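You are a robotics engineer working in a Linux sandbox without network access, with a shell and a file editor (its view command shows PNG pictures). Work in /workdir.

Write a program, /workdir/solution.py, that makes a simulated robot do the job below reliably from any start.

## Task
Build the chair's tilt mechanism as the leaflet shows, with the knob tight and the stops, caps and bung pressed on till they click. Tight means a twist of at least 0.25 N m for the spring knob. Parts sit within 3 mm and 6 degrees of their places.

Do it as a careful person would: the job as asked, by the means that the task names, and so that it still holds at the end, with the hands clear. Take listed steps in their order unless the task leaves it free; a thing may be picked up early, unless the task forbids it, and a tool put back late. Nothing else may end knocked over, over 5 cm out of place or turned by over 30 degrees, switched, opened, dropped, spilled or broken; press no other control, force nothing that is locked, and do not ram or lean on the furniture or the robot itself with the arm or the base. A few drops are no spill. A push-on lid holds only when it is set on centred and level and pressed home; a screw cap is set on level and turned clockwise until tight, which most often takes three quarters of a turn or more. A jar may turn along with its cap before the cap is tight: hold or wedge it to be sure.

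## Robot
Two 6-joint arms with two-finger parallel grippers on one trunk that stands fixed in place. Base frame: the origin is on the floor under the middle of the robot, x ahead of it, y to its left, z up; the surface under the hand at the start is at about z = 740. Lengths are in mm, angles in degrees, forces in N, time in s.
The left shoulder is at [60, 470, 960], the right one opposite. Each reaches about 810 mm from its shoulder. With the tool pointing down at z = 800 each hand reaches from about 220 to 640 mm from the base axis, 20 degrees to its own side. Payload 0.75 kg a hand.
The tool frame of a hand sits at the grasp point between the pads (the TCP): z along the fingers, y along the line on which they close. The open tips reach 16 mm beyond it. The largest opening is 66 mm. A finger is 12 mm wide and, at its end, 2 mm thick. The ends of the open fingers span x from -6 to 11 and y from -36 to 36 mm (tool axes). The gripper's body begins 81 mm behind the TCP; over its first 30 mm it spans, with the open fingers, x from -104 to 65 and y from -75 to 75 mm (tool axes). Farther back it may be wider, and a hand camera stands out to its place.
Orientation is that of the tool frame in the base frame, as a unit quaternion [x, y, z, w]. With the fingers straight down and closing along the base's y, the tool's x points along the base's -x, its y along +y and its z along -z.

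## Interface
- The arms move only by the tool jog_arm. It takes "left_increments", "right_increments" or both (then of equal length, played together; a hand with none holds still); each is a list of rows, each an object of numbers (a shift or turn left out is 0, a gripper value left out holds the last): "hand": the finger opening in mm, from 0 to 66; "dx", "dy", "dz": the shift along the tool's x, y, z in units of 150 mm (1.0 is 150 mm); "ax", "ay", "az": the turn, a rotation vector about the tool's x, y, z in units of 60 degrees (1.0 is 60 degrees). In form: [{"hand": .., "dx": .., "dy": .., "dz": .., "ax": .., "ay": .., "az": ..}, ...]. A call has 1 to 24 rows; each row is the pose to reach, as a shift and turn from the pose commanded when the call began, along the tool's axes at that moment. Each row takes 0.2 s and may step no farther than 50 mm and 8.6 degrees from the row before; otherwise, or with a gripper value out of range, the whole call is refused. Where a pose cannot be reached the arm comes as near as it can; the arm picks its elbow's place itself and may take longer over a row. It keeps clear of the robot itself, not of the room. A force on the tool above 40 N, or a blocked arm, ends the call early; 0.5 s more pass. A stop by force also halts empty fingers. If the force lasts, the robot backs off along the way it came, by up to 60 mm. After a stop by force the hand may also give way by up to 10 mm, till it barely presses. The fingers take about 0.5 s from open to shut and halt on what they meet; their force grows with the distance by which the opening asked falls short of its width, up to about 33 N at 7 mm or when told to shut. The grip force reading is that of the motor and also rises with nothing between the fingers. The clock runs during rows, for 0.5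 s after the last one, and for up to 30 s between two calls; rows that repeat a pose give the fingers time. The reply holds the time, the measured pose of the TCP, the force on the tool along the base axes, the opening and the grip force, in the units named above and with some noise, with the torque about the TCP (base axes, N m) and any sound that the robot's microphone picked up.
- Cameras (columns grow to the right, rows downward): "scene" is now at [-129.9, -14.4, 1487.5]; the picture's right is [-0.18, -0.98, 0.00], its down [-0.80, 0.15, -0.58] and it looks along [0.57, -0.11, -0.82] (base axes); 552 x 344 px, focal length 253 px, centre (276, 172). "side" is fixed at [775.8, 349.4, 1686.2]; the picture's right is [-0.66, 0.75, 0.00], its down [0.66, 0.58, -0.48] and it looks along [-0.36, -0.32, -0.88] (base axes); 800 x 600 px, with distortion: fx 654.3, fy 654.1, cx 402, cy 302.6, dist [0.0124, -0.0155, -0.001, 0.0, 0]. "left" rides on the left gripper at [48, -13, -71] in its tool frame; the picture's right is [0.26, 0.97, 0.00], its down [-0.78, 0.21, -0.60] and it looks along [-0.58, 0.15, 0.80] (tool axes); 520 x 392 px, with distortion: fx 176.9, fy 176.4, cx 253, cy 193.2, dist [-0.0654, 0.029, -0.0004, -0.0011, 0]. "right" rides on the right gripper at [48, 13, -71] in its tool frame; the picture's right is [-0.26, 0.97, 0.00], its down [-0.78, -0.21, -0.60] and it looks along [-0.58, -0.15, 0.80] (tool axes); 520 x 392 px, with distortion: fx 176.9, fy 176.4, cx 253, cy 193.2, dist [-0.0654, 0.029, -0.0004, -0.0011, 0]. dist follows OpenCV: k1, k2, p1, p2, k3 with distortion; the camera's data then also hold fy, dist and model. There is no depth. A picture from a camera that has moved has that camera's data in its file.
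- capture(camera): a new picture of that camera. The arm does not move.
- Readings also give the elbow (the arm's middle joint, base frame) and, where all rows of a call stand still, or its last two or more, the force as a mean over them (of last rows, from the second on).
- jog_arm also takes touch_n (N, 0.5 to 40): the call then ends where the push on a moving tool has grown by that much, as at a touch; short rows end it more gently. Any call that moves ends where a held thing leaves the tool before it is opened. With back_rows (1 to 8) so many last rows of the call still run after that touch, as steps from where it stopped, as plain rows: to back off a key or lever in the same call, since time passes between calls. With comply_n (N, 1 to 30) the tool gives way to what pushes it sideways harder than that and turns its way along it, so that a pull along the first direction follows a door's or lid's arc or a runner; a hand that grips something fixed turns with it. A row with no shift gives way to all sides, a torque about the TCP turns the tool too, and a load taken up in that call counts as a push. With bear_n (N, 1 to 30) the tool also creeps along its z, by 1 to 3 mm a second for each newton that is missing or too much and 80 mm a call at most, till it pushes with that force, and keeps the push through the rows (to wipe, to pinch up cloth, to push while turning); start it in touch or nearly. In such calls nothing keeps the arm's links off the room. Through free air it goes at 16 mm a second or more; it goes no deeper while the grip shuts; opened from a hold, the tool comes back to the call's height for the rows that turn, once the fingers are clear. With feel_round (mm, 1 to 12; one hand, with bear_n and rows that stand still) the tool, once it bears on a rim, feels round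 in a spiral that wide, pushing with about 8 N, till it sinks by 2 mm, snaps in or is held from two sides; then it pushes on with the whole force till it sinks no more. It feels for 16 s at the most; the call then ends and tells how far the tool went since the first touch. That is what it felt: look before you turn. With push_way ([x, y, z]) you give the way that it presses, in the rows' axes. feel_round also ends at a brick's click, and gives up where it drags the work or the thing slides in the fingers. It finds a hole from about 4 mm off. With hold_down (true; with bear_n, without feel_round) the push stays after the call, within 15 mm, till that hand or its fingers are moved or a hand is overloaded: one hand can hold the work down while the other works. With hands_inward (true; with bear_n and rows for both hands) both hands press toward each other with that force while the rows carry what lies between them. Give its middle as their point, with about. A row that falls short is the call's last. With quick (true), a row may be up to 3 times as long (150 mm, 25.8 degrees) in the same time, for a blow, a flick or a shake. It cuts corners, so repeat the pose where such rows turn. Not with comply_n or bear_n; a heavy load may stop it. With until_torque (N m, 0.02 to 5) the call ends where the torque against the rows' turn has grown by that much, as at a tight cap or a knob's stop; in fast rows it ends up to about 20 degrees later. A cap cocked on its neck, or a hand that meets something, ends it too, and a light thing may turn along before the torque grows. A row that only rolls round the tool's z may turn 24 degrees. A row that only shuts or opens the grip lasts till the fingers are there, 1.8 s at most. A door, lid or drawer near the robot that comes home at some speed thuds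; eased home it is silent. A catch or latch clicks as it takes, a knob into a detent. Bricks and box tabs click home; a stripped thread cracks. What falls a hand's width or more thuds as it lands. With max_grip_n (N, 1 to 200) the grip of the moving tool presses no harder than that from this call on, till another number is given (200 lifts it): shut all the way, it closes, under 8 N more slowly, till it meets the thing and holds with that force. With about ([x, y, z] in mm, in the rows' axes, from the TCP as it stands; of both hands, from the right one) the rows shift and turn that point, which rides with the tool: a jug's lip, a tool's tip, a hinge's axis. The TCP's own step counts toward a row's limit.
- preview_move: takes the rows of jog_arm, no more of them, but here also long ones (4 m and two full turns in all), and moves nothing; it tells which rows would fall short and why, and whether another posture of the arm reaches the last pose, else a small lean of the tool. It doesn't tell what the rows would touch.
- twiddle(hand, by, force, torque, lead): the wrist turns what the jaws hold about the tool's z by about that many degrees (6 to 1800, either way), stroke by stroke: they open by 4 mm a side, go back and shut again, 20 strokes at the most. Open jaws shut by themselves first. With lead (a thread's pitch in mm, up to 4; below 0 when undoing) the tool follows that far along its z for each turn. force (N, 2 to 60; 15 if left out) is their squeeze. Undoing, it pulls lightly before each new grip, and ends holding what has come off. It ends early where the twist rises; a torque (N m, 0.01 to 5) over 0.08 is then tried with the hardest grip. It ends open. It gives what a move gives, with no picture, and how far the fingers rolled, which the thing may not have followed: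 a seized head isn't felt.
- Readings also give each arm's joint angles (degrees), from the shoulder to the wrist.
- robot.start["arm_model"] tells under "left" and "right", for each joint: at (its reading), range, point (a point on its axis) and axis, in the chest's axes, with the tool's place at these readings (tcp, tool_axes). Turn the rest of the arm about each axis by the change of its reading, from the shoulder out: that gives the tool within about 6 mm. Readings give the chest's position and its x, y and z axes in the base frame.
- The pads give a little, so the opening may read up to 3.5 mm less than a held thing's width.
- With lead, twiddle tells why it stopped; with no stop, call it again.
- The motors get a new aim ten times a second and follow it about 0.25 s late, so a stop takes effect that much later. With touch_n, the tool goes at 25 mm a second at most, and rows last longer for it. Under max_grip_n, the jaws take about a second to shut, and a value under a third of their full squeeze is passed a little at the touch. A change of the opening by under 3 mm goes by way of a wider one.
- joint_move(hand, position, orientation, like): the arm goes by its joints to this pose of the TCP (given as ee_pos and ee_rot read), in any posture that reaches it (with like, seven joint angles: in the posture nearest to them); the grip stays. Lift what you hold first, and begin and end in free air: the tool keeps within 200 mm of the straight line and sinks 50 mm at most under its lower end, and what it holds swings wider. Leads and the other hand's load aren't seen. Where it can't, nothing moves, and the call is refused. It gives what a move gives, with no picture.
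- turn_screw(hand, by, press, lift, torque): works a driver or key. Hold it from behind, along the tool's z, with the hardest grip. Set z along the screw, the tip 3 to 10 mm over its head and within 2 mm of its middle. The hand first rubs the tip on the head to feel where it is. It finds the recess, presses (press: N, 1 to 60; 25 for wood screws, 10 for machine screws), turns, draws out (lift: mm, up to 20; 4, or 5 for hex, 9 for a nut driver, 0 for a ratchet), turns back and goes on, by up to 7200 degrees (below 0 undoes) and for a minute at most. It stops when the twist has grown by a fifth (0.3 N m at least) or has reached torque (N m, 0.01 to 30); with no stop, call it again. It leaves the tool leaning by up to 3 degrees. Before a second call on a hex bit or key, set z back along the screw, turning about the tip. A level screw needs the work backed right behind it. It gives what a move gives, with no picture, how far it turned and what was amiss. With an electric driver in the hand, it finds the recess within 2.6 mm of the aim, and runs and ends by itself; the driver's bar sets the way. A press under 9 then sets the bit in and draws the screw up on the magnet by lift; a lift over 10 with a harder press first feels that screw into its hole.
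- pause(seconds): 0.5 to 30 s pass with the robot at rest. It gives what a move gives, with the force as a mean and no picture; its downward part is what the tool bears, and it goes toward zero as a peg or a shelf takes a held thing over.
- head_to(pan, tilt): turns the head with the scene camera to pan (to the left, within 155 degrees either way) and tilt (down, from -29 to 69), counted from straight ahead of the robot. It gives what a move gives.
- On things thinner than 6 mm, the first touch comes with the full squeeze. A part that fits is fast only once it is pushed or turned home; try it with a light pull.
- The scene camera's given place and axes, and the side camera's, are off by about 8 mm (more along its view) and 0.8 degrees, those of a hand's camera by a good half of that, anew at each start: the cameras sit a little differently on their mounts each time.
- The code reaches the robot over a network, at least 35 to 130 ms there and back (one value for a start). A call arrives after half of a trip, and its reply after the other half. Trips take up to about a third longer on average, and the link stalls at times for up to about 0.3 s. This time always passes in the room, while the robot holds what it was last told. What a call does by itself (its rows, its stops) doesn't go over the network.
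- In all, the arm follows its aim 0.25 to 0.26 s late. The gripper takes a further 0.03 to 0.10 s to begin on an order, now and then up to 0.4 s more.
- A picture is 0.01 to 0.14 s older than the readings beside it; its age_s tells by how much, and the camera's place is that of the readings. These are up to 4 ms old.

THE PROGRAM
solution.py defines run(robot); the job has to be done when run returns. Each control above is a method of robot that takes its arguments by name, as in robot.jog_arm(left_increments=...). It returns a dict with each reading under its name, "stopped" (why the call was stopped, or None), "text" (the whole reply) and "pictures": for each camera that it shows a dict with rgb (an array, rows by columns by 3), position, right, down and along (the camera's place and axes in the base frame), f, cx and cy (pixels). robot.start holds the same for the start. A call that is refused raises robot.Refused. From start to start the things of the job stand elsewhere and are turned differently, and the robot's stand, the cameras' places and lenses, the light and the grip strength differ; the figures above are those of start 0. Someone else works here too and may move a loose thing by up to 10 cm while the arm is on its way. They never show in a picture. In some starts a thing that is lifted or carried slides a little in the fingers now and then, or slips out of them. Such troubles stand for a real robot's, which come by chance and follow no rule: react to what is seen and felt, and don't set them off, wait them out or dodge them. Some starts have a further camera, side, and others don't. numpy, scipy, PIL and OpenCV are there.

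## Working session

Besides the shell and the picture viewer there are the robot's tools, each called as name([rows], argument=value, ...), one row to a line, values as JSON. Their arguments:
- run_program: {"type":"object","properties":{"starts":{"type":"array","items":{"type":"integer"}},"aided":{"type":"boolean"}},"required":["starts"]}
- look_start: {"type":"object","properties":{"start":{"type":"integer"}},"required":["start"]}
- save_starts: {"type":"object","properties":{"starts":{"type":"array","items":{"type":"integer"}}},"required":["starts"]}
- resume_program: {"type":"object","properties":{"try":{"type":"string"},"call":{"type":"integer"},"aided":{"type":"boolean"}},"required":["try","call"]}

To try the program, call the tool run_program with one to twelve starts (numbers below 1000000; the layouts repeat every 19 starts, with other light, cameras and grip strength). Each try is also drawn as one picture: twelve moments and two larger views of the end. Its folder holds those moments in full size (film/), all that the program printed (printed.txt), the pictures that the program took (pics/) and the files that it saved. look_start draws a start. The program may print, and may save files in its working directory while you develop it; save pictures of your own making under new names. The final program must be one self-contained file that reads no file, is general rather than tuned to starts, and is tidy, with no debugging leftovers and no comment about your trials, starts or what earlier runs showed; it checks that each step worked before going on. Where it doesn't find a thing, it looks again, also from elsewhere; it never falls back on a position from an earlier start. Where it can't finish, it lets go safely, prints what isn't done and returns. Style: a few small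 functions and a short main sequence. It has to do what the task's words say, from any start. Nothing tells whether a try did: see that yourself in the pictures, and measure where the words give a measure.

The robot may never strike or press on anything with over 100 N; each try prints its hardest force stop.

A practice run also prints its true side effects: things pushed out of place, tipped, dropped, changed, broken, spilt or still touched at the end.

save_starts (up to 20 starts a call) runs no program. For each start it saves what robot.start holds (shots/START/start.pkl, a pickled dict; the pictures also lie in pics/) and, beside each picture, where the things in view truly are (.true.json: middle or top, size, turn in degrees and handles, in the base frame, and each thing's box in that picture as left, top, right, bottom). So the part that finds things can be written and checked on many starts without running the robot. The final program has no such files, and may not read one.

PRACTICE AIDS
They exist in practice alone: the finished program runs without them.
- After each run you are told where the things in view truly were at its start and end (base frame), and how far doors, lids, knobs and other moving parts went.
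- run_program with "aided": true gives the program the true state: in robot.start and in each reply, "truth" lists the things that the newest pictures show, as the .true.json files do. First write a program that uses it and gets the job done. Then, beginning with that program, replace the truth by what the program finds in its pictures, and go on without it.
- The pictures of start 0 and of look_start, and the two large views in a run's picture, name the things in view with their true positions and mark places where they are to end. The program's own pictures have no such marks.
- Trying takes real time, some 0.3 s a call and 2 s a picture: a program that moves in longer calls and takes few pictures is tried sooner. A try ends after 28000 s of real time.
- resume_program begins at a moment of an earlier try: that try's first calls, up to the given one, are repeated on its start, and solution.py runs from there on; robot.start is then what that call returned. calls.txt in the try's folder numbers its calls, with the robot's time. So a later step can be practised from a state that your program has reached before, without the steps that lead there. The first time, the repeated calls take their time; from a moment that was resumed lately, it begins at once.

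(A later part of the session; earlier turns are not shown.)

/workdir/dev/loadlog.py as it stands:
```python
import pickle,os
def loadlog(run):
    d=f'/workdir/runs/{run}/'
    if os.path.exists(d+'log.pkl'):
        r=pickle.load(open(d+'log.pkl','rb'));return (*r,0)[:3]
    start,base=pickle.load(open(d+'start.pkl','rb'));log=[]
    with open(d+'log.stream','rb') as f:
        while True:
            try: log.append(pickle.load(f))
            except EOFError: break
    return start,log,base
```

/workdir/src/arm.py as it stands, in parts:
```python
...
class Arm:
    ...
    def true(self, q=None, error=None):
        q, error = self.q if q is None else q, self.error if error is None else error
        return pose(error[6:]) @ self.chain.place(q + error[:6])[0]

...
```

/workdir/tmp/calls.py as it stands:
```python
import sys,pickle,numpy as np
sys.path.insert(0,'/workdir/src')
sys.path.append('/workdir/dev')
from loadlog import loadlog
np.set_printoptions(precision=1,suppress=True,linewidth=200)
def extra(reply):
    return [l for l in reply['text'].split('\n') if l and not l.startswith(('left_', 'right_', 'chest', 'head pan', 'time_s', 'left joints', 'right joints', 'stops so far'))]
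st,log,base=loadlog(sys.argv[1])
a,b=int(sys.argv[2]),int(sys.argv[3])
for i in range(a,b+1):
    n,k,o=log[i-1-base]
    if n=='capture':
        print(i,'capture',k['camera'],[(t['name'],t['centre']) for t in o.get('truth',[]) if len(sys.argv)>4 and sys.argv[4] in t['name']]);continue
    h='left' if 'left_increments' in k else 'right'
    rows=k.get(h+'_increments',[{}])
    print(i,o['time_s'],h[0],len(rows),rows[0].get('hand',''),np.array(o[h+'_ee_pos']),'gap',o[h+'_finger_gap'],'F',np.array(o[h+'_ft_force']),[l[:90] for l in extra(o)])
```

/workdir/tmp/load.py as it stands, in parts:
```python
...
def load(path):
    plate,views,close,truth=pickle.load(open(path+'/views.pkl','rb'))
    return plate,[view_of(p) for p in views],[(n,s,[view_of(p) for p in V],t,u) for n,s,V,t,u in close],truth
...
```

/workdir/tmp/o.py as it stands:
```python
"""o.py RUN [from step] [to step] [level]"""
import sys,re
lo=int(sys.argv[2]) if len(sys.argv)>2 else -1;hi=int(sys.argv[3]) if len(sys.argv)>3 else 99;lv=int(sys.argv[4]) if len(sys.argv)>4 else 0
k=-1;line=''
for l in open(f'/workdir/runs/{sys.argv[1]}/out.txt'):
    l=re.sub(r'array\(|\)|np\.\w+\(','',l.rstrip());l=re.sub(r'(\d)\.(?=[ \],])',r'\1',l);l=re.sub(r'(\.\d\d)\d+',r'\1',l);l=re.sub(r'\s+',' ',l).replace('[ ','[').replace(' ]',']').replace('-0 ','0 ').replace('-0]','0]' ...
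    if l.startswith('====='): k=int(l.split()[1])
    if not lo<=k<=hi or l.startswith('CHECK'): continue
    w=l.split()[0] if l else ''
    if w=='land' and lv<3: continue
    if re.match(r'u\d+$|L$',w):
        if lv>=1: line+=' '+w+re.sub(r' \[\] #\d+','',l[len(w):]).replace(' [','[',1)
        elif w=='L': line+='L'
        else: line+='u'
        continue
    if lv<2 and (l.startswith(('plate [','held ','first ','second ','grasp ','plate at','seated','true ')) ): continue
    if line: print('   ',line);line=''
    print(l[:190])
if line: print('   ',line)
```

```bash
cd /workdir/tmp; python o.py 043_start41 4 6 1 | cut -c1-900; python ../show.py 043_start41 426-640; cat sv.txt
```

```text
===== 4 bush #288
plans bush [('right', 5.6]
brace left 2.9 (-62, 18, 4 240 0
take bush right 5.6 [395.6 -211.4 778.2] [7.9 0 30.6 -159.7 0 83.1]
inhand [0.1 1.1 1.4] 91 90
     L[0.2 -0.2 19.8]
inhand [0.8 -0.1 2] 91 90
     L[0.3 0.6 15.7] u0[0.1 0.5 14.2] u2[0 0.4 14.1] u4[0.3 0.4 13.7] u6[0.3 0.7 13.9] L[-0.3 -0.9 14.7] u0[-1.4 -1.6 14.5] u2[-1.6 -1.7 14.4] u4[-1.5 -1.6 14.4] u4[-1.3 -1.7 14.2] u5[-1.2 -1.6 14.1] u6[-1.2 -1.6 14.1] L[1.2 -0.9 16.2] u0[2 -2.5 14.2] u0[1.1 -2.5 14.4] u2[1.1 -2.5 14.3] u4[1 -2.7 14.3] u4[1.8 -2.9 14.2] u5[1.5 -2.9 14.1] u6[1.4 -2.8 14.1] L[0.3 -0.7 16.9] u0[0.8 -1.3 14.8] u0[0.8 -0.6 14] u2[0.8 -0.7 13.9] u4[0.8 -0.5 13.9] u6[0.9 -0.5 13.6] L[-1.2 1.3 17] u0[-1.6 1.5 14.7] u0[-2.3 0.9 14.4] u2[-2.6 0.6 14.2] u4[-2.7 0.5 14.3] u4[-2.5 0.7 14.3] u5[-3 0.5 14.3] u6[-3.4 1 14.2] L[-0.6 0.3 16.3] u0[-1.3 0.3 14.4] u0[-1.9 0 14.5] u2[-2.2 -0.1 14.1] u4[-2.2 -0.1 14] u4[-1.6 0.2 14.1] u5[-1.7 0.1 14.1] u6[-1.9 0.1 14.1] L[1.6 0.8 15.4] u0[1.6 0.7 12.9] u0[1.6 0.4 12.7] u2[1.6 0.2 12.6] u4[2.3 0.5 10] u2[2.3 0.8 6.8] u2[2.5 0.7 4.5] u2[1.5 0.5 0.8] u2[1.4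 0.3 0.7] u4[1.3 0.3 0.
inhand [0.7 0.3 1.4] 90 90
seen [1.4 -0.1 1.1] [] #379
TRUE bush [1.4 -0.3 0] yaw 176.0 tilt 94 plate [361.0, -63.0] -87.0
===== 5 bush #383
plans bush [('left', 6.0]
brace right 2.1 (62, 40, 4 150 0
take bush left 6.0 [377.9 357.8 777.7] [9.5 0 29.1 151.8 0 -96.7]
inhand [0.6 -0.5 0.3] 89 89
     L[0.3 0.8 19]
inhand [0.3 -1.3 -0.1] 90 90
     L[0.3 0.5 16.8] u0[1 0.2 13.8] u0[0.8 -0.1 13.2] u2[0.7 -0.7 10.7] u0[0.4 -0.9 9.5] u2[0.7 -1 6.2] u2[0.6 -1 1.8] u2[-0.3 -0.2 0.5] u2[-0.3 -0.2 0.5] u4[-0.3 -0.3 0.5] u6[-0.4 -0.2 0.4] u6[-0.4 -0.2 0.4] u7[-0.4 -0.3 0.3]
inhand [-0.3 0.3 -1] 90 89
seen [-1.2 0.5 0.8] [] #426
TRUE bush [-0.5 0.2 0] yaw 82.0 tilt 90 plate [361.0, -63.0] -87.0
===== 6 pin #426
plans pin [('right', 2.3]
     u3[-0.5 1.3 -1.2]
take pin right 2.3 [322.1 -280.8 778] [7.1 0 89 159.7 0 -83.1]
inhand [-1.1 1 -0.2] 90 89
     L[0.7 0.5 127.5]
inhand [-0.5 2.2 -0.2] 89 90
     L[-0.4 -1.2 125.4] u0[-1.3 -1.8 123] u0[-1.8 -1.6 120.2] u0[-2 -1.4 118.7] u2[-0.8 0.1 113.2] u2[-0.4 0.9 108.5] u2[-0.5 1 101.5] u2[-0.6 1 91.8] u2[-0.7 1.1 83.4] u2[-0.5 1.4 75.5] u2[-0.5 1.2 66.8] u2[-0.4 1.1 59.8] u2[-0.6 0.9 54.9] u2[-0.5 1 54.1] u2[-0.6 1.3 51.6]
inhand [-1.5 0.2 0.6] 89 90
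inhand [-0.6 -0.1 -0.4] 89 89
     u2[-2.3 -1.5 50.5] u2[-2.6 -1.3 45.4] u2[-2.3 -1.2 38.3] u2[-4.2 -2.3 36.2] u2[-4.4 -2.5 36.2] u4[-4.4 -2.1 36.1] u6[-4 -1.2 35.9] u6[-3.7 -1.5 35.8] u7[-3.5 -1.8 35.7]
inhand [-0.9 1 -3.1] 85 91
seen [-2.2 0.5 36.1] [] #482
TROUBLE the pin does not go home #482
===== 6 pin #482
recover pin 18.4 [349.9 -33.3 768]
inspect pin right (0, -20, 125 [523.9 -9.5 753.3] 0.58 ([521.3, 60.9, 752.4, 71.7, -68.8, 70.6], 0
plans pin [('right', 8.1]
     u2[-0.6 0 -0.3] u4[-0.5 -0.1 -0.6] u3[-0.5 0 -0.8]
take pin right 8.1 [524.1 -7.5 751.4] [7.1 0 89 159.7 0 -83.1]
inhand [-2.2 0 -0.2] 88 90
     L[0.3 0.5 128.6]
inhand [-1 1.1 0.1] 89 90
     L[-0.5 -0.5 123.4] u0[-1 0.7 120.7] u0[-1.3 1.6 118.5] u0[-1.1 2.1 117.4] u2[-0.1 3.3 111.8] u2[0.8 3.7 106.3] u2[1.4 3.3 98.5] u2[-0.3 3 93.9] u2[-0.4 2.9 93.4] u4[-0.4 3 91] u2[-0.2 2.9 89.6] u2[-0.2 3 87.4] u2[-0.2 2.6 85.3] u2[-0.3 2.9 80.5] u2[-0.3 2.9 74.2] u2[-0.5 3.2 68.1] u2[-1.2 2.7 63.4] u2[-1.3 2.6 63.4] u4[-1.5 2.5 63.4] u6[-1.3 2.7 63.2] u6[-0.8 2.9 62.9] u7[-1.1 2.8 63.1]
inhand [-0.2 -0.8 0.6] 90 89
TROUBLE the pin sticks #557
===== 6 pin #557
recover pin 9.0 [350.1 -61.6 769]
inspect pin right (0, -20, 125 [539.7 -67.4 751.4] 0.6 ([539.3, 3.2, 753.1, 71.2, -69.2, 70], 0
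plans pin [('right', 6.0]
     u2[-0.4 -0.8 -0.4] u2[-0.4 -0.7 -0.4] u4[0.1 0.2 -1.9] u2[0.1 0.2 -1.9] u4[0 0.4 -2.2] u3[-0.1 0.3 -2.7]
take pin right 6.0 [541.1 -65.2 752] [7.1 0 89 159.7 0 -83.1]
inhand [-1.2 -1.5 0.5] 88 91
     L[0.4 -0.7 128.5]
inhand [-0.5 0 0.7] 89 90
     L[0.5 -0.4 123.4] u0[0 -0.2 121.2] u0[-1.2 0.6 119.2] u0[-1.2 0.8 117.4] u2[-1.1 3.1 112.3] u2[-1.4 3.2 105.1] u2[-1.4 3.4 96.8] u2[-0.3 2.3 88.3] u2[-0.4 2.4 79.2] u2[-0.7 2.6 69.7] u2[-1.3 1.5 64.3] u2[-3.2 1.4 64.1] u4[-3.2 1.3 63.8] u6[-3.1 1.1 63.7] u6[-2.6 0.8 63.6] u7[-2.2 0.5 63.4]
inhand [-1.7 0 -1.2] 88 90
TROUBLE the pin sticks #636
426l* 431r* 434r* 441r* 445r* 464r* 471r* 482r* 499r 501r* 505l 515r* 520r* 529r* 533r* 557r* 574r 576r* 580l 595r* 600r* 614r* 619r* 636r*
```

```bash
cd /workdir; python show.py 043_start41 445,464,471,482,533,557 2 20,280,80,440; python tmp/calls.py 043_start41 462 486 p | cut -c1-420
```

```text
462 806.8 r 4  [ 353.5 -141.1  775.3] gap 9.0 F [-4.4 -4.1  0.8] []
463 808.4 r 4  [ 353.4 -138.6  775. ] gap 9.0 F [-3.6 -3.7  2.7] []
464 capture right [('cheek plate', [362.0, -65.0, 786.0]), ('pivot bush', [350.0, -23.0, 770.0]), ('pivot bush', [353.0, -108.0, 770.0]), ('pivot pin', [353.0, -117.0, 769.0]), ('paddle lever', [302.0, 376.0, 776.0]), ('spring seat', [469.0, -212.0, 766.0]), ('tension spring', [571.0, -412.0, 762.0]), ('tilt stop', [452.0, -73.0, 750.0]), ('tilt stop', [291.0, -87.0, 750.0]), ('tilt stop', [289.0, -49.0, 750.0]), ('p
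465 810.5 r 3  [ 353.4 -138.6  775.2] gap 9.0 F [-1.5 -0.6 -1.8] []
466 811.8 r 1 34.0 [ 353.3 -138.5  775.3] gap 33.8 F [-0.2  1.4 -0.4] []
467 814.0 r 7  [ 355.9 -189.4  777.4] gap 33.8 F [ 4.6  3.6 -4.2] []
468 815.2 r 2  [ 354.9 -191.6  775.9] gap 33.8 F [1.3 1.  2.5] []
469 816.4 r 1 0.0 [ 354.8 -192.4  775.5] gap 18.7 F [-1.6 -1.4  3. ] []
470 817.5 r 2  [ 354.9 -192.5  775.4] gap 18.7 F [-2.4 -0.4  3.4] []
471 capture right [('cheek plate', [362.0, -65.0, 786.0]), ('pivot bush', [350.0, -23.0, 770.0]), ('pivot bush', [353.0, -109.0, 770.0]), ('pivot pin', [354.0, -118.0, 769.0]), ('paddle lever', [302.0, 376.0, 776.0]), ('spring seat', [469.0, -212.0, 766.0]), ('tension spring', [571.0, -412.0, 762.0]), ('tilt stop', [452.0, -73.0, 750.0]), ('tilt stop', [291.0, -87.0, 750.0]), ('tilt stop', [289.0, -49.0, 750.0]), ('p
472 819.8 r 4  [ 356.3 -190.7  773.8] gap 18.4 F [-4.6 -6.7  7.1] []
473 821.6 r 4  [ 356.5 -185.6  773.4] gap 18.4 F [-5.9 -6.5  4.6] []
474 823.2 r 4  [ 356.4 -178.4  773.6] gap 18.4 F [-4.4 -6.2  5.7] []
475 824.8 r 4  [ 357.  -176.3  772. ] gap 18.4 F [ -6.6 -12.8  11.5] []
476 826.5 r 4  [ 357.1 -176.3  771.9] gap 18.4 F [ -7.6 -11.4   9.9] []
477 828.1 r 4  [ 357.1 -176.2  771.8] gap 18.4 F [ -8.1 -11.4   9.1] []
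478 829.8 r 4  [ 357.2 -176.   771.9] gap 18.4 F [ -2.6 -11.7   7.8] []
479 831.4 r 4  [ 357.2 -175.9  772.2] gap 18.4 F [ 1.4 -9.5 -3.1] []
480 833.0 r 4  [ 356.7 -175.9  771.8] gap 18.4 F [-0.9 -9.2  4.8] []
481 834.4 r 3  [ 356.3 -176.3  772. ] gap 18.4 F [ 0.  -0.2  0.1] []
482 capture right [('cheek plate', [362.0, -65.0, 786.0]), ('pivot bush', [350.0, -23.0, 770.0]), ('pivot bush', [354.0, -109.0, 769.0]), ('pivot pin', [353.0, -102.0, 770.0]), ('paddle lever', [302.0, 376.0, 776.0]), ('spring seat', [469.0, -212.0, 766.0]), ('tension spring', [571.0, -412.0, 762.0]), ('tilt stop', [452.0, -73.0, 750.0]), ('tilt stop', [291.0, -87.0, 750.0]), ('tilt stop', [289.0, -49.0, 750.0]), ('p
483 836.5 r 3  [ 356.4 -176.3  772.2] gap 18.4 F [-0.3  0.8 -0.3] []
484 837.9 r 3  [ 356.5 -176.3  772.2] gap 18.4 F [ 0.3 -0.4 -0.2] []
485 841.1 r 12  [ 358.8 -271.1  771.3] gap 18.4 F [ 4.   1.6 -4.9] []
486 846.8 r 21  [524.8 -80.5 788.8] gap 18.4 F [0.8 0.4 2. ] []
```

View /workdir/tmp/a.png

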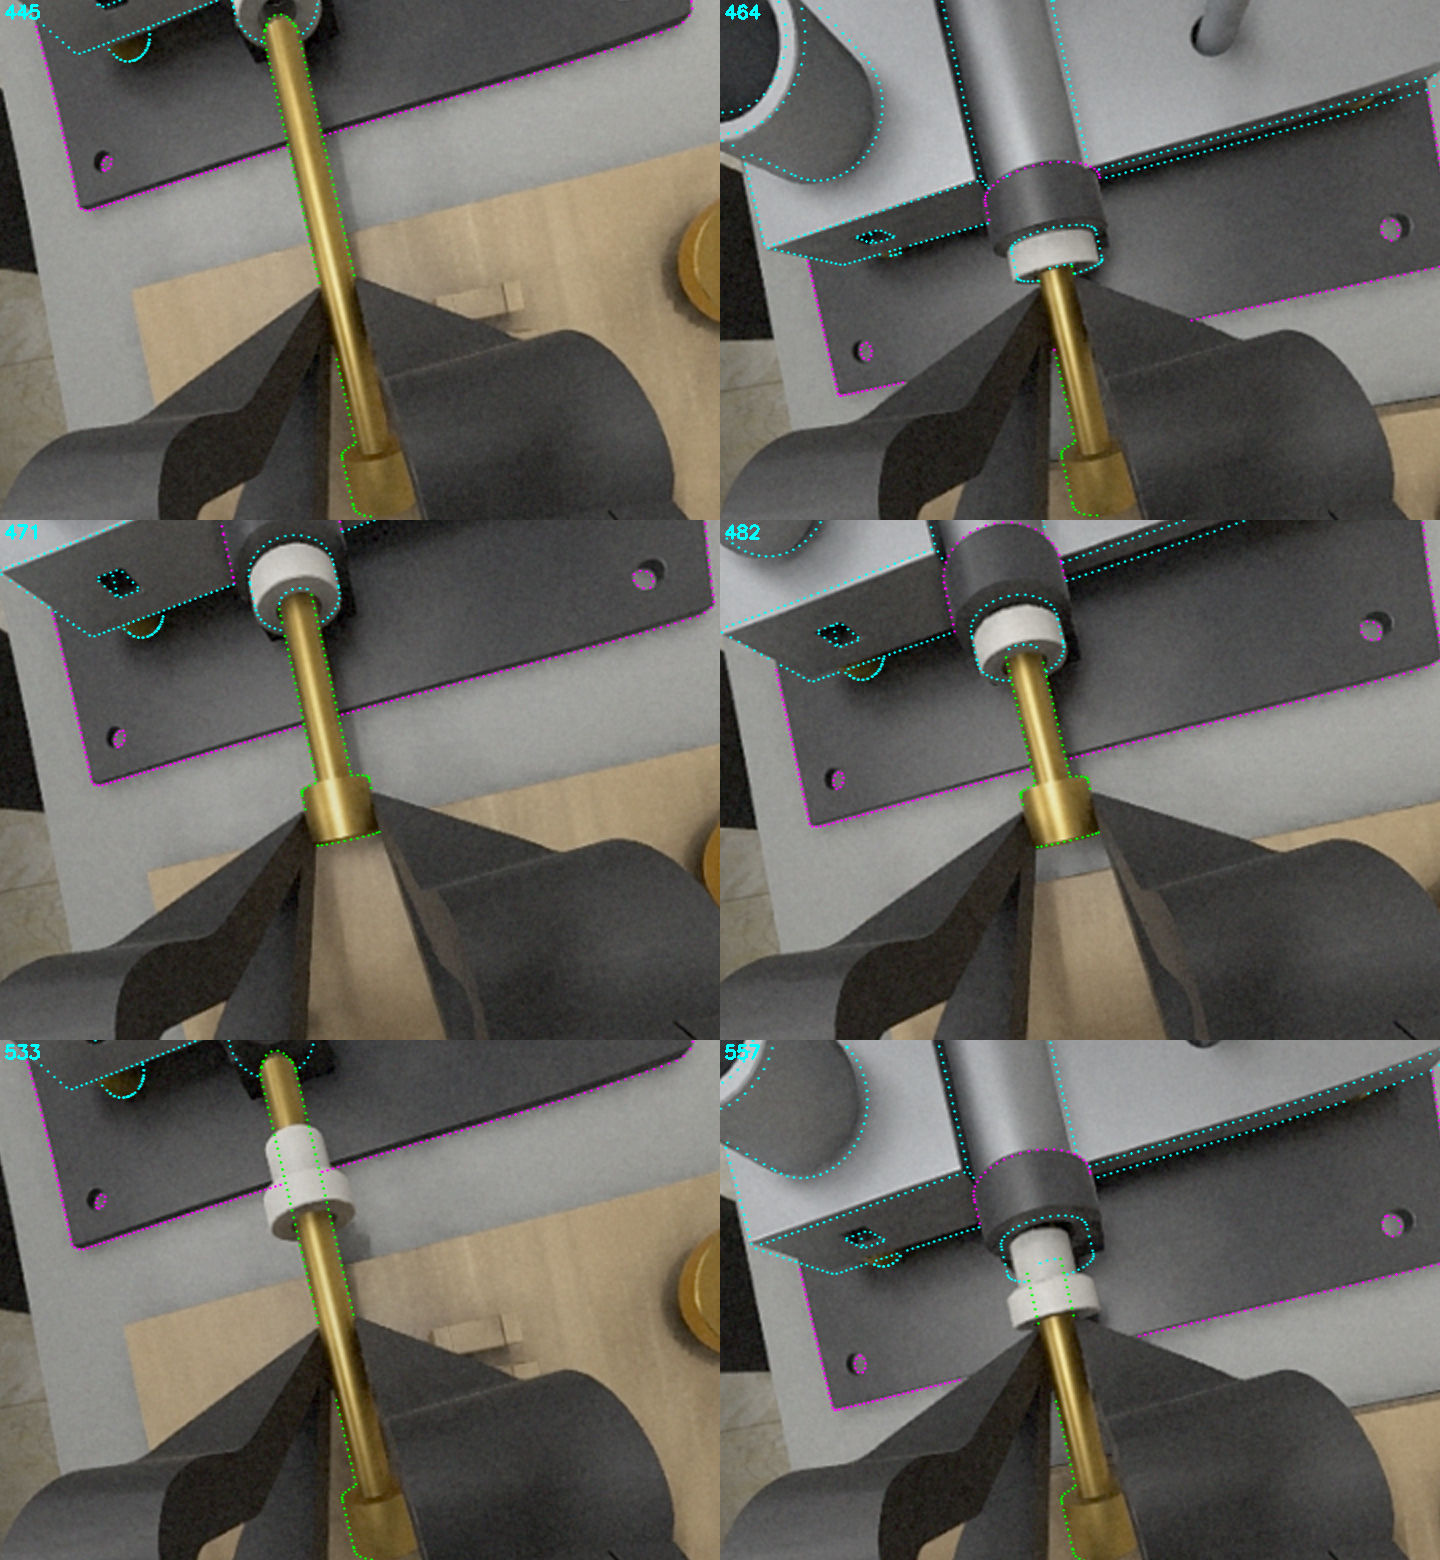

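```bash
cd /workdir/tmp; python o.py 043_start56 9 9 2 | cut -c1-500 | grep -v "^plate"; python o.py 043_start56 14 14 2 | tail -12 | cut -c1-900;  python ../show.py 043_start56 653-772; python ../show.py 043_start56 1020-1060; cat sv.txt
```

```text
===== 9 lever cap #653
plans lever cap [('right', 4.7]
     u3[-1 0.4 -3.1]
take lever cap right 4.7 [379.3 -435.5 774.9] [9.6 0 23.7 -159.7 0 83.1]
first [0.1 2.1 -0.5] [0.1 -0.9 -0.5 0 0 -2.3] [89 89] [0.7]
second [-0.5 0.9 -2.3 0.1 0 -0.5] [172 177] [0.7]
true [-8.1 -1.5 -3.9] tilt 90 90
grasp [-0.9 0.1 0.1 -0.3 0 0.2] 22.9
grasp [1.2 0.1 -0.5 0.3 0.3 0] 22.9
TROUBLE the lever cap was not gripped well #675
===== 9 lever cap #675
inspect lever cap right (0, -5, 75 [378.9 -432.5 772.1] 0.68 ([378.1, -424.8, 776.9, 74.5, -65.6, 74.6], 0.05
true [-7.8 -2.7 1] tilt 90 90
plans lever cap [('right', 4.7]
     u2[-0.6 0.4 -0.6] u4[-0.5 0.6 -0.8] u3[-0.2 0.8 -1.3]
take lever cap right 4.7 [379.2 -433.7 777] [9.6 0 23.7 159.7 0 -83.1]
first [-0.4 -0.5 -0.6] [-0.4 -0.5 -0.6 0.1 0 -0.2] [90 90] [0.7]
second [-0.5 1.2 -3.5 0.1 0 -0.8] [175 177] [0.7]
true [-8.7 -1.9 -3.1] tilt 90 90
grasp [0.6 0.1 0.4 -0.1 0.1 0] 22.9
grasp [0.9 0 -1.4 0 -0.2 0.1] 22.6
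TROUBLE the lever cap was not gripped well #714
===== 9 lever cap #714
inspect lever cap right (0, -5, 75 [378.3 -432.9 772.9] 0.69 ([377.2, -424.8, 777.2, 74.6, -65.5, 74.7], 0.04
true [-7.6 -2.7 1.2] tilt 90 90
plans lever cap [('right', 4.6]
     u2[-0.4 0.9 -0.7] u4[-0.3 0.8 -1.1] u3[0 1 -1.3]
take lever cap right 4.6 [378.4 -433.7 777.2] [9.6 0 23.7 -159.7 0 83.1]
first [0 -0.4 -0.6] [0 -0.4 -0.6 0 0 -1] [88 88] [0.7]
second [-0.6 1.2 -3.4 0.1 0 -0.5] [176 177] [0.7]
true [-8.2 -1.9 -2.8] tilt 90 90
grasp [-0.5 -0.2 0.1 -0.2 0.2 0.3] 22.9
grasp [2.3 1.6 -3.7 -0.2 -0.2 -0.3] 15.9
held [0.2 -0.6 -0.6 0.1 0 -0.1] [46 46] [0.7]
inhand [-0.2 -1.1 -3.4] 89 89
     L[-0.4 -0.7 21.4]
held [0.1 -0.6 -0.1 0 0.2 0] [44 55] [0.5]
inhand [-1.1 -0.2 -3.9] 90 90
     L[0.1 0.1 16.8] u0[-0.5 0.2 14.5] u0[-0.4 0.3 12.6] u0[-1 -0.2 11.6] u2[-1 -0.3 10.9] u2[-1.4 -0.8 10.4] u4[-1.7 -0.9 8.6] u2[-1.8 -0.8 5.5] u2[-2.3 -0.7 2.1] u2[-3.4 -1.6 1.6] u4[-3.1 -0.9 1] ['heard: snap'] #766
held [0.2 -0.8 -0.5 0.1 0.1 -0.1] [47 55] [0.4]
inhand [-0.5 -1.4 -3.6] 89 89
seen [-3.7 0 1.6] [] #768
seated [0.1 -0.5 -0.5 0 0 0] [55 79] [0.7]
TRUE lever cap [2.2 0.4 0] yaw -61.0 tilt 89 plate [373.0, -128.0] -92.0
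     L[-0.2 0 18.9]
plate [-0.4 0.1 -0.1 -0.3 -0.3 -0.1] 125 134
held [-0.2 -0.4 -0.3 0 -0.2 0] [52 56] [0.8]
inhand [0.2 0.1 -0.6] 2 0
     L[0.2 0.7 15.8] u0[1 -1.2 12.5] u0[0.4 -1.5 10.1] u0[0.3 -0.9 9.1] u2[2.2 -0.4 4.7] u2[1.8 -0.6 1.5] u2[1.6 -0.5 1.2] u4[1.7 -0.5 1.3] u6[1.7 -0.6 1.2] u6[1.9 -0.7 1.4] u7[1.9 -0.5 1.2] u8[1.7 -0.6 1.2] u8[1.9 -0.7 1.4] u10[1.9 -0.6 1.1] u12[1.6 -0.8 1] u14[1.9 -0.9 1.2] u16[2.1 -0.6 0.6] u16[1.8 -0.7 0.3] u18[1.8 -0.7 0.2]
plate [0.4 -0.1 -0.2 -0.4 -0.4 0.1] 116 124
held [-0.1 -0.3 -0.3 0 -0.4 0] [57 57] [0.9]
inhand [0 -0.5 -0.5] 2 1
seen [1.8 -0.7 1] [] #1051
plate [0.2 0 -0.4 -0.3 -0.3 0] 176 194
seated [0.5 0.6 1.8 0 0 0] [73 73] [1]
TRUE bung [0.1 0 2.5] yaw -63.0 tilt 0 plate [372.0, -130.0] -92.0
653l* 659r* 662r* 683r 685r* 688l 699r* 701r* 722r 724r* 727l 739r* 741r* 752r* 755r* 768r* 772r*
1025r* 1030r* 1051r* 1055r*
041_start19 [('knob', 11)] 275.0 [375. -80.] 16
041_start22 [] 222.5 [362.5 -70. ] 15
041_start23 [] 180.0 [320. -70.] 14
041_start28 [('pin', 7), ('seat', 7), ('lever cap', 8), ('stop', 10)] 275.0 [ 405. -100.] 14
Traceback (most recent call last):
  File "/workdir/tmp/sv.py", line 8, in <module>
    plate,views,close,truth=load(f'/workdir/runs/{run}');B=Bench.__new__(Bench);B.robot=None
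                            ~~~~^^^^^^^^^^^^^^^^^^^^^^^^
  File "/workdir/tmp/load.py", line 8, in load
    plate,views,close,truth=pickle.load(open(path+'/views.pkl','rb'))
                                        ~~~~^^^^^^^^^^^^^^^^^^^^^^^^
FileNotFoundError: [Errno 2] No such file or directory: '/workdir/runs/041_start33/views.pkl'
```

```bash
cd /workdir; grep -l "bung" runs/*/out.txt runs/*/printed.txt 2>/dev/null | tr '\n' ' '; grep -h "TRUE bung" runs/*/out.txt runs/*/printed.txt; python tmp/calls.py 043_start56 1030 1055 bung | cut -c1-200; python show.py 043_start56 1051,1055 3 20,260,130,400
```

```text
runs/016_start15/out.txt runs/034_start15/out.txt runs/041_start19/out.txt runs/041_start22/out.txt runs/041_start23/out.txt runs/041_start28/out.txt runs/041_start35/out.txt runs/041_start36/out.txt runs/041_start37/out.txt runs/042_start15/out.txt runs/042_start19/out.txt runs/042_start2/out.txt runs/043_start41/out.txt runs/043_start56/out.txt TRUE bung [  2.4  -61.94  67.  ] -16.0 0 [794.0, 819.0] plate [387.0, -42.0, 786.0] -82.0
   TRUE bung [ 0.1 -0.   2.5] yaw -63.0 tilt 0 plate [372.0, -130.0] -92.0
1030 capture right [('socket bung', [311.0, -128.0, 825.0])]
1031 1847.7 r 6  [ 302.2 -127.8  837.5] gap 34.6 F [1.5 0.2 3.2] []
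1032 1849.4 r 4  [ 300.5 -127.4  834.3] gap 34.6 F [0.  0.1 3.2] []
1033 1851.0 r 4  [ 300.7 -126.8  831.9] gap 34.6 F [1.4 1.5 2.9] []
1034 1852.7 r 4  [ 301.2 -127.   830.9] gap 34.6 F [0.9 0.5 4.2] []
1035 1854.3 r 4  [ 300.7 -128.6  826.5] gap 34.6 F [0.7 1.4 3.3] []
1036 1856.0 r 4  [ 300.7 -128.5  823.2] gap 34.6 F [2.3 1.6 3.4] []
1037 1857.6 r 4  [ 300.9 -128.4  822.9] gap 34.6 F [-2.2 -4.3 16.9] []
1038 1859.5 r 4  [ 300.8 -128.5  823. ] gap 34.6 F [-1.6 -1.3 12.7] []
1039 1861.1 r 4  [ 300.6 -128.5  822.9] gap 34.6 F [-1.4 -0.8 13.5] []
1040 1862.7 r 4  [ 300.5 -128.6  823.1] gap 34.6 F [5.  5.6 3. ] []
1041 1864.2 r 4  [ 300.8 -128.5  822.9] gap 34.6 F [-5.6 -7.5 15.2] []
1042 1865.8 r 4  [ 300.7 -128.3  822.9] gap 34.6 F [-3.7 -7.9 16.8] []
1043 1867.3 r 4  [ 300.5 -128.5  823.1] gap 34.6 F [5.1 8.2 6. ] []
1044 1868.9 r 4  [ 300.7 -128.4  822.8] gap 34.6 F [-4.9 -6.4 18.6] []
1045 1870.4 r 4  [ 300.6 -128.1  822.7] gap 34.6 F [-2.8 -6.3 20.9] []
1046 1872.0 r 4  [ 300.3 -128.5  822.9] gap 34.6 F [ 5.9  7.  10.2] []
1047 1873.5 r 4  [ 300.6 -128.5  822.3] gap 34.6 F [-4.9 -5.8 24.4] []
1048 1875.1 r 4  [ 300.5 -128.3  822. ] gap 34.8 F [-1.4  0.1 30.5] []
1049 1876.7 r 4  [ 300.4 -128.3  821.9] gap 34.8 F [-1.5 -0.3 30.4] []
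1050 1878.0 r 3  [ 300.3 -128.6  822.7] gap 34.8 F [-1.4 -2.1  2.2] []
1051 capture right [('socket bung', [310.0, -129.0, 807.0])]
1052 1879.9 r 3  [ 300.5 -128.4  823.4] gap 34.6 F [-0.2 -2.1 -0.6] []
1053 1881.3 r 1 48.0 [ 300.6 -127.8  823.6] gap 47.6 F [-0.6 -1.2 -0.5] []
1054 1883.5 r 7  [ 290.6 -131.7  868.7] gap 47.6 F [ 1.4 -0.2 -3.8] []
1055 capture right [('socket bung', [311.0, -128.0, 808.0])]
```

View /workdir/tmp/a.png

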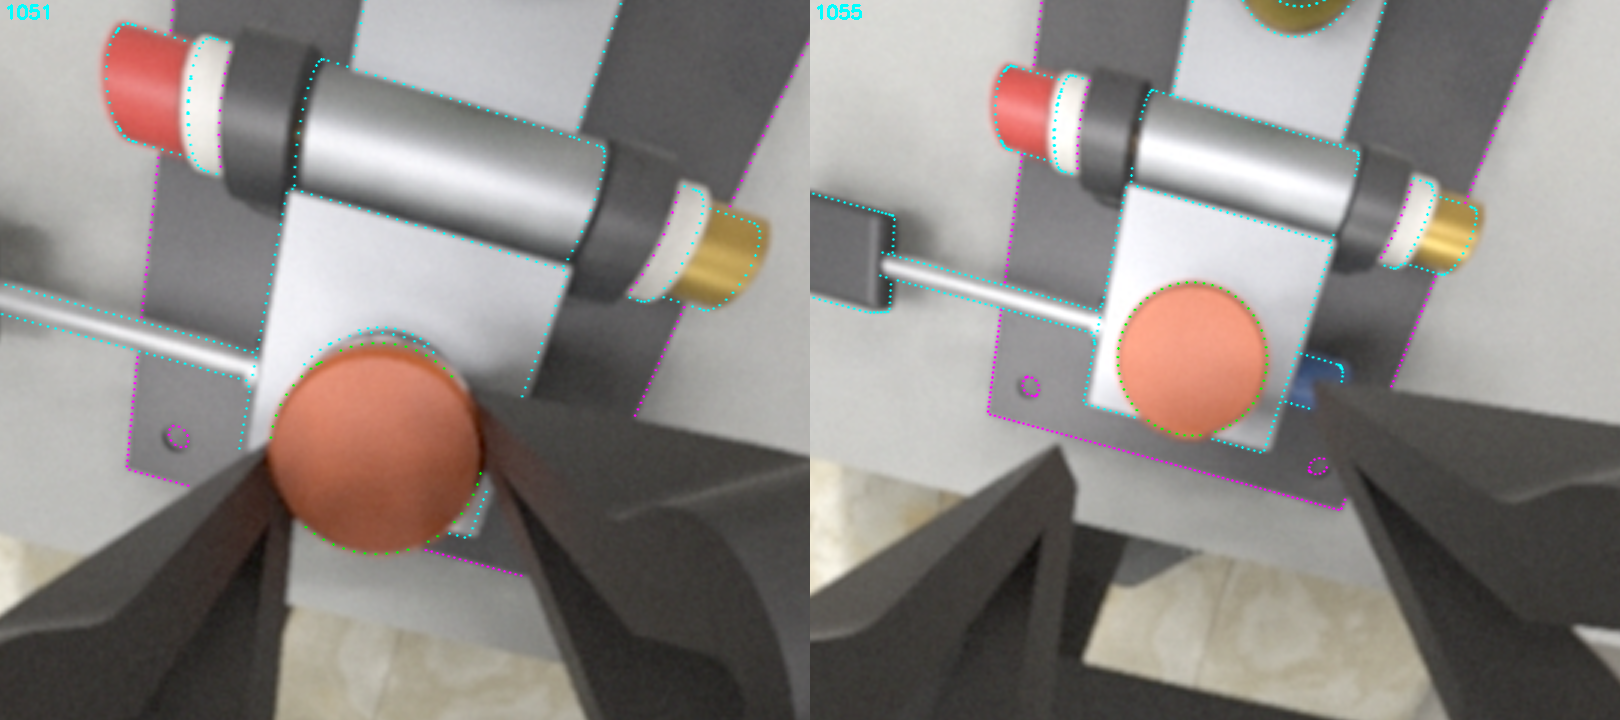

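```bash
cd /workdir/tmp; python - <<'E'
import sys;sys.path.append('/workdir/dev')
from loadlog import loadlog
for run in ('043_start56','034_start15'):
    st,log,base=loadlog(run)
    for i,(n,k,o) in list(enumerate(log))[-30:]:
        if 'heard' in o['text']: print(i+1+base,[l for l in o['text'].split('\n') if 'heard' in l])
        if n=='capture': print(run,i+1+base,[(t['name'],t['centre'],t['foot_top_z'],t['tilt']) for t in o.get('truth',[]) if t['name'] in('socket bung','socket rocker')])
st,log,base=loadlog('043_start56')
print([(i+1,l) for i,(n,k,o) in enumerate(log) for l in o['text'].split('\n') if 'heard' in l])
print([t for t in log[-3][2].get('truth',[]) if 'bung' in t['name']] or [t for t in log[1054][2].get('truth',[]) if 'bung' in t['name']])
E
grep -A25 "bung" ../runs/034_start15/out.txt | tail -22 | cut -c1-160; python o.py 043_start56 0 2 1 | grep " u0" | cut -c1-400
```

```text
043_start56 1030 [('socket rocker', [379.0, -130.0, 781.0], [756.0, 806.0], 0), ('socket bung', [311.0, -128.0, 825.0], [812.0, 838.0], 2)]
043_start56 1051 [('socket rocker', [379.0, -130.0, 781.0], [756.0, 806.0], 0), ('socket bung', [310.0, -129.0, 807.0], [794.0, 821.0], 2)]
043_start56 1055 [('socket rocker', [379.0, -130.0, 781.0], [756.0, 806.0], 0), ('socket bung', [311.0, -128.0, 808.0], [795.0, 820.0], 0)]
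034_start15 712 [('socket rocker', [394.0, -41.0, 781.0], [756.0, 806.0], 0), ('socket bung', [329.0, -55.0, 824.0], [810.0, 837.0], 3)]
034_start15 717 [('socket rocker', [394.0, -41.0, 781.0], [756.0, 806.0], 0), ('socket bung', [325.0, -51.0, 823.0], [810.0, 835.0], 0)]
726 ['heard: snap']
034_start15 728 [('socket rocker', [394.0, -41.0, 781.0], [756.0, 807.0], 1), ('socket bung', [326.0, -52.0, 807.0], [794.0, 820.0], 1)]
034_start15 732 [('socket rocker', [394.0, -41.0, 781.0], [756.0, 806.0], 0), ('socket bung', [326.0, -53.0, 807.0], [794.0, 819.0], 0)]
[(211, 'heard: snap'), (248, 'heard: snap'), (318, 'heard: snap'), (587, 'heard: snap'), (766, 'heard: snap')]
[{'name': 'socket bung', 'centre': [311.0, -128.0, 808.0], 'size': [36.0, 36.0, 25.0], 'yaw': -155.0, 'tilt': 0, 'foot_top_z': [795.0, 820.0]}]
     line up [ 1.17  4.24 13.01  0.67 -0.59 -0.17] [1.5, 0.4, 1.5] [] #713
     line up [-1.26 -0.61 19.37  0.14  0.36 -0.3 ] [-0.4, 0.4, 1.7] [] #714
     line up [ 0.48  1.2  15.95  0.06 -0.07  0.1 ] [3.1, 4.9, 1.0] [] #715
     line up [ 0.47 -0.49 16.51  0.03  0.03  0.28] [1.7, 3.3, 1.4] [] #716
   plate [-0.12  0.11 -0.49 -0.21  0.44 -0.01] (197, 201) [0.12 0.21 0.44 0.2  0.26 0.08]
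   refine bung [ 0.22 -0.11 -0.34  0.03 -0.15  0.01] (54, 63) [0.09]
     offered [ 0.83 -0.22 16.12  0.18  0.03  0.29] [1.7, 3.3, 1.4] [] #717
     line up [ 1.47  1.44 15.9   0.04 -0.3  -0.39] [-1.8, -3.7, 2.5] [] #718
     line up [-0.31  0.47 17.3   0.16  0.17  0.13] [-1.1, -1.8, 2.2] [] #719
     line up [-1.03  0.62 16.67 -0.28  0.22 -0.06] [1.3, 1.8, 2.7] [] #720
     line up [ 0.3  -0.95 14.6  -0.04  0.06  0.29] [1.9, 2.2, 1.8] [] #721
     urge 2.5 0 [ 1.13 -0.47 11.07  0.15 -0.17 -0.06] [-0.8, -1.8, 2.4] [] #722
     urge 2.5 0 [ 1.47  0.36  8.62  0.41 -0.3  -0.01] [-3.3, -7.2, 2.4] [] #723
     urge 1.5 0 [ 0.61  0.85  7.37  0.37 -0.11  0.01] [0.2, 0.2, 2.8] [] #724
     urge 2.5 2 [ 1.79  1.19  1.75  0.33 -0.46 -0.06] [-1.2, -3.0, 2.0] [] #725
     urge 4.8 2 [ 1.31  1.5  -0.06  0.42 -0.36 -0.18] [-0.5, -1.3, 9.5] ['heard: snap'] #726
   plate [ 0.25  0.03 -0.42 -0.2   0.41 -0.04] (193, 198) [0.11 0.2  0.4  0.18 0.24 0.08]
   refine bung [ 0.2  -0.08 -0.53  0.03 -0.22  0.01] (56, 60) [0.13]
     seen [ 1.26  1.17  0.49  0.43 -0.51 -0.18] [-2.8, -4.8, -2.2] [] #728
   plate [-0.22 -0.28 -0.49 -0.15  0.33  0.06] (214, 226) [0.11 0.22 0.51 0.21 0.24 0.09]
TRUE bung [  2.4  -61.94  67.  ] -16.0 0 [794.0, 819.0] plate [387.0, -42.0, 786.0] -82.0
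CHECKPOINT 732 bung
     L[-0.7 0.1 9.6] u0[-0.3 -0.3 6.6] u0[-0.3 0.1 4.7] u0[-0.5 0.3 3.4] u2[0 0.2 0.7] ['heard: snap'] #211
     L[-0.4 0 11.1] u0[0.2 -1.2 10.1] u2[0.5 -0.2 6] u0[-0.4 -0.5 3.3] u2[-0.6 -1.3 0.6] u2[-0.6 -1 -0.3] ['heard: snap'] #248
     L[0.4 -0.5 10.6] u0[1.2 -1.2 9.2] u2[0.8 -0.7 8.2] u2[-0.3 -0.3 4.7] u0[0.4 0.4 3.2] u2[-0.4 0.4 1.7] ['heard: snap'] #318
```

```bash
cd /workdir/tmp; python o.py 043_start41 0 2 1 | grep -A2 " u0" | cut -c1-600; python calls.py 043_start41 183 192 stop| cut -c1-250;  python calls.py 043_start41 222 237 stop| cut -c1-250; python - <<'E'
import sys,glob,os;sys.path.append('/workdir/dev')
import collections
for f in sorted(glob.glob('/workdir/runs/*/out.txt')):
    c=collections.Counter(l.split('heard: ')[1].split("'")[0] for l in open(f) if 'heard: ' in l)
    if c: print(f.split('/')[3],dict(c))
E
```

```text
     L[-0.2 2.3 9.2] u0[0.2 1.7 7.4] u0[0.7 1.1 6.4] u2[0.4 0.8 3.8] u0[0.2 0.6 2] u2[-0.1 0.1 0.3] ['heard: snap'] #145
inhand [0.9 0.1 0.3] 1 0
seen [-0.1 0 0.3] [] #147
--
     L[-1.1 -1.9 14.1] u0[-0.8 0.3 7.9] u0[-0.4 -0.3 4.8] u0[0.1 -0.3 0.3] u2[0.1 -0.8 -0.6] ['heard: snap'] #186
inhand [-0.9 -0.1 -0.1] 0 1
seen [0.2 0.7 -0.1] ['heard: pop'] #188
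--
     L[-0.3 -0.8 10.7] u0[1.1 -1.1 9.1] u0[1 -1.1 7] u0[0.7 -1.8 6.9] u2[0 -0.3 2.5] u2[0.2 -0.6 1.9] u4[0 -1 1.8] u6[0.1 -1.1 1.7] u6[0.1 -1.1 1.7] u7[0.1 -0.6 1.7] u8[0 -0.6 1.7] u8[0 -0.6 1.6] u10[0 -0.4 1.7] ['heard: snap'] #231
inhand [0.2 0.2 1.1] 0 0
seen [-0.2 0.2 2.1] ['heard: pop'] #233
183 325.2 l 4  [288.8 -80.6 770. ] gap 17.3 F [-5.4 11.   1.4] []
184 326.8 l 4  [289.4 -80.9 766.9] gap 17.3 F [-4.2  9.4  3.4] []
185 328.5 l 4  [289.8 -80.6 762.4] gap 17.3 F [-4.3 11.7  2.8] []
186 330.2 l 4  [290.1 -81.  761.5] gap 16.9 F [-6.  14.1 10.2] ['heard: snap']
187 331.6 l 3  [290.3 -81.2 761.5] gap 17.3 F [ 0.8 -1.6  2.4] ['heard: pop']
188 capture left [('tilt stop', [427.0, 348.0, 758.0]), ('tilt stop', [290.0, -86.0, 750.0]), ('tilt stop', [288.0, -47.0, 750.0])]
189 333.6 l 3  [290.3 -81.2 761.5] gap 17.3 F [-3.1  4.6  1.7] []
190 335.4 l 1 29.3 [289.6 -81.7 761.8] gap 29.2 F [-3.1  6.2  2.3] []
191 337.6 l 7  [291.4 -71.  800.5] gap 29.2 F [  5.1 -11.3  -4.1] []
192 capture left [('tilt stop', [427.0, 348.0, 758.0]), ('tilt stop', [290.0, -85.0, 750.0]), ('tilt stop', [288.0, -47.0, 750.0])]
222 394.5 l 4  [449.4 -62.8 763.8] gap 16.9 F [-6.8  7.5  4.6] []
223 396.1 l 4  [448.1 -61.9 759.5] gap 16.9 F [-4.   5.4  3.9] []
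224 397.8 l 4  [448.4 -62.  758.9] gap 16.9 F [-3.7  3.6  5. ] []
225 399.4 l 4  [448.5 -62.4 758.7] gap 16.9 F [-2.7  3.1  7.1] []
226 401.1 l 4  [448.6 -62.4 758.6] gap 16.9 F [ 0.5  0.3 12. ] []
227 402.9 l 4  [448.6 -62.4 758.6] gap 16.9 F [-1.4  1.6 12. ] []
228 404.6 l 4  [448.2 -62.  758.7] gap 16.9 F [  8.7 -10.1   5.8] []
229 406.2 l 4  [448.2 -62.1 758.7] gap 16.9 F [-5.2  7.4 14.7] []
230 407.8 l 4  [448.3 -62.1 758.6] gap 16.9 F [-5.1  5.2 14.5] []
231 409.4 l 4  [448.1 -61.9 758.7] gap 16.9 F [  8.1 -10.    9.7] ['heard: snap']
232 410.8 l 3  [448.1 -61.8 759.2] gap 16.9 F [-6.   6.1  1. ] ['heard: pop']
233 capture left [('tilt stop', [451.0, -70.0, 751.0]), ('tilt stop', [290.0, -85.0, 750.0]), ('tilt stop', [288.0, -47.0, 750.0])]
234 412.9 l 3  [448.  -61.6 759.3] gap 16.9 F [ 0.8 -0.3 -0.5] []
235 414.4 l 1 29.0 [450.2 -61.5 758.8] gap 28.8 F [ 5.6 -6.9 -1.7] []
236 416.7 l 7  [446.6 -31.7 792. ] gap 28.8 F [ 9.5 -9.5 -3.6] []
237 capture left [('tilt stop', [451.0, -70.0, 751.0]), ('tilt stop', [290.0, -85.0, 750.0]), ('tilt stop', [288.0, -47.0, 750.0])]
010_start15 {'snap': 1, 'pop': 1}
012_start15 {'snap': 2}
015_start15 {'snap': 2}
016_start15 {'snap': 6}
021_start15 {'pop': 1, 'snap': 1}
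033_start15 {'snap': 1}
034_start15 {'snap': 2}
042_start15 {'snap': 3, 'pop': 1}
042_start19 {'snap': 2}
042_start2 {'snap': 5}
043_start41 {'snap': 4, 'pop': 2}
043_start56 {'snap': 5}
```

```bash
cd /workdir; ls shots/15 shots/15/pics; python - <<'E'
import json,glob
for f in glob.glob('/workdir/shots/15/pics/*scene*.true.json'):
    d=json.load(open(f))
    for t in (d if isinstance(d,list) else d.get('things',d)): print({k:v for k,v in t.items() if k!='box'})
E
for r in 010_start15 021_start15 042_start15; do echo $r; grep -B3 -A3 "pop" runs/$r/out.txt | cut -c1-150; done
```

```text
shots/15:
pics
start.pkl

shots/15/pics:
000_left.json
000_left.png
000_left.true.json
000_right.json
000_right.png
000_right.true.json
000_scene.json
000_scene.png
000_scene.true.json
000_side.json
000_side.png
000_side.true.json
{'name': 'cheek plate', 'centre': [410.0, -15.0, 786.0], 'size': [150.0, 220.0, 92.0], 'yaw': -90.0, 'tilt': 0, 'foot_top_z': [740.0, 832.0]}
{'name': 'socket rocker', 'centre': [549.0, 329.0, 785.0], 'size': [60.0, 186.0, 50.0], 'yaw': -1.0, 'tilt': 0, 'foot_top_z': [760.0, 810.0]}
{'name': 'pivot bush', 'centre': [379.0, 311.0, 776.0], 'size': [23.0, 23.0, 22.0], 'yaw': 89.0, 'tilt': 91, 'foot_top_z': [764.0, 788.0]}
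{'name': 'pivot bush', 'centre': [345.0, -263.0, 776.0], 'size': [23.0, 23.0, 22.0], 'yaw': 90.0, 'tilt': 91, 'foot_top_z': [764.0, 788.0]}
{'name': 'pivot pin', 'centre': [270.0, -333.0, 776.0], 'size': [19.0, 19.0, 137.0], 'yaw': -25.0, 'tilt': 90, 'foot_top_z': [766.0, 786.0]}
{'name': 'paddle lever', 'centre': [304.0, 334.0, 776.0], 'size': [14.0, 32.0, 198.0], 'yaw': -53.0, 'tilt': 90, 'foot_top_z': [769.0, 783.0]}
{'name': 'spring seat', 'centre': [420.0, -260.0, 766.0], 'size': [37.0, 37.0, 12.0], 'yaw': -90.0, 'tilt': 0, 'foot_top_z': [760.0, 772.0]}
{'name': 'tension spring', 'centre': [585.0, -368.0, 762.0], 'size': [31.0, 31.0, 44.0], 'yaw': 125.0, 'tilt': 0, 'foot_top_z': [740.0, 784.0]}
{'name': 'thrust washer', 'centre': [420.0, -402.0, 764.0], 'size': [36.0, 36.0, 5.0], 'yaw': -90.0, 'tilt': 0, 'foot_top_z': [762.0, 767.0]}
{'name': 'tilt stop', 'centre': [341.0, 334.0, 758.0], 'size': [17.0, 17.0, 12.0], 'yaw': -4.0, 'tilt': 0, 'foot_top_z': [752.0, 764.0]}
{'name': 'tilt stop', 'centre': [429.0, 98.0, 746.0], 'size': [17.0, 17.0, 12.0], 'yaw': 40.0, 'tilt': 0, 'foot_top_z': [740.0, 752.0]}
{'name': 'tilt stop', 'centre': [361.0, 174.0, 746.0], 'size': [17.0, 17.0, 12.0], 'yaw': -120.0, 'tilt': 0, 'foot_top_z': [740.0, 752.0]}
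{'name': 'pin cap', 'centre': [381.0, 394.0, 776.0], 'size': [20.0, 20.0, 18.0], 'yaw': 7.0, 'tilt': 90, 'foot_top_z': [766.0, 786.0]}
{'name': 'lever cap', 'centre': [345.0, -349.0, 776.0], 'size': [16.0, 16.0, 18.0], 'yaw': 63.0, 'tilt': 90, 'foot_top_z': [768.0, 784.0]}
{'name': 'spring knob', 'centre': [312.0, -188.0, 756.0], 'size': [47.0, 47.0, 33.0], 'yaw': -89.0, 'tilt': 0, 'foot_top_z': [740.0, 773.0]}
{'name': 'socket bung', 'centre': [497.0, -452.0, 752.0], 'size': [36.0, 36.0, 25.0], 'yaw': 45.0, 'tilt': 0, 'foot_top_z': [740.0, 765.0]}
010_start15
   felt [ 1.36  0.46 -0.17 -0.02 -0.26 99.93] call 47
   bear 10 {} [ 0.18 -0.07 -0.03 -0.17  0.09 -0.02] [-5.1, 7.4, 10.2] []
   bear 20 {} [ 0.02 -1.   -1.21 -0.29 -0.03 -0.02] [-7.3, 12.4, 19.5] []
   bear 30 {} [ 0.79 -1.89 -0.01 -0.45 -0.06 -0.05] [1.6, -0.8, 2.0] ['heard: pop', 'stops so far: 1, the hardest at 40 N', 'stopped in row 5 (left ha
   refine stop [-2.25  0.48  0.06  0.19 -1.05  0.04] (30, 49) [0.62 0.44 1.22 1.87 2.42 1.99]
   plate [3.47 1.54 0.76 0.26 0.2  0.36] (81, 98) [0.34 0.12 0.26 0.22 0.23 0.16]
   seen [-1.45 -0.44 -2.48 -0.11 -0.24 99.49] call 51
021_start15
  pull 2 2 [ 0.58  0.74  2.36 -0.26  0.03  0.29] 17.0 [-3.6, -5.3, -0.6] ['heard: pop']
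  pull 2 4 [ 0.98  1.33  2.66 -0.07  0.    0.2 ] 17.0 [1.2, 0.8, -3.5] []
  pull 2 6 [ 2.34  3.83  4.83  0.53 -0.34  0.07] 17.0 [3.8, 1.9, -4.7] []
  pull 2 8 [ 5.28  6.47 11.8   1.16 -1.18 -0.23] 17.0 [-0.1, -1.2, -3.0] []
042_start15
     u2 [0.1 0.6 0.8] ['heard: snap'] #161
   plate [ 0.6  0.  -0.8 -0.4  0.3 -0.1] 89 94
   held [ 0.5  0.2 -0.2 -0.   0.1  0. ] [49 53] [0.9]
     seen [-0.1  0.2  1.5] ['heard: pop'] #163
   plate [-0.4 -0.4  0.4 -0.6  0.6  0.1] 147 154
   seated [ 0.3  0.4  1.3 -0.  -0.   0. ] [64 80] [1.]
   TRUE stop [ 0.3 -0.3 -0. ] yaw -20.0 tilt 0 plate [321.0, -34.0] -91.0
```

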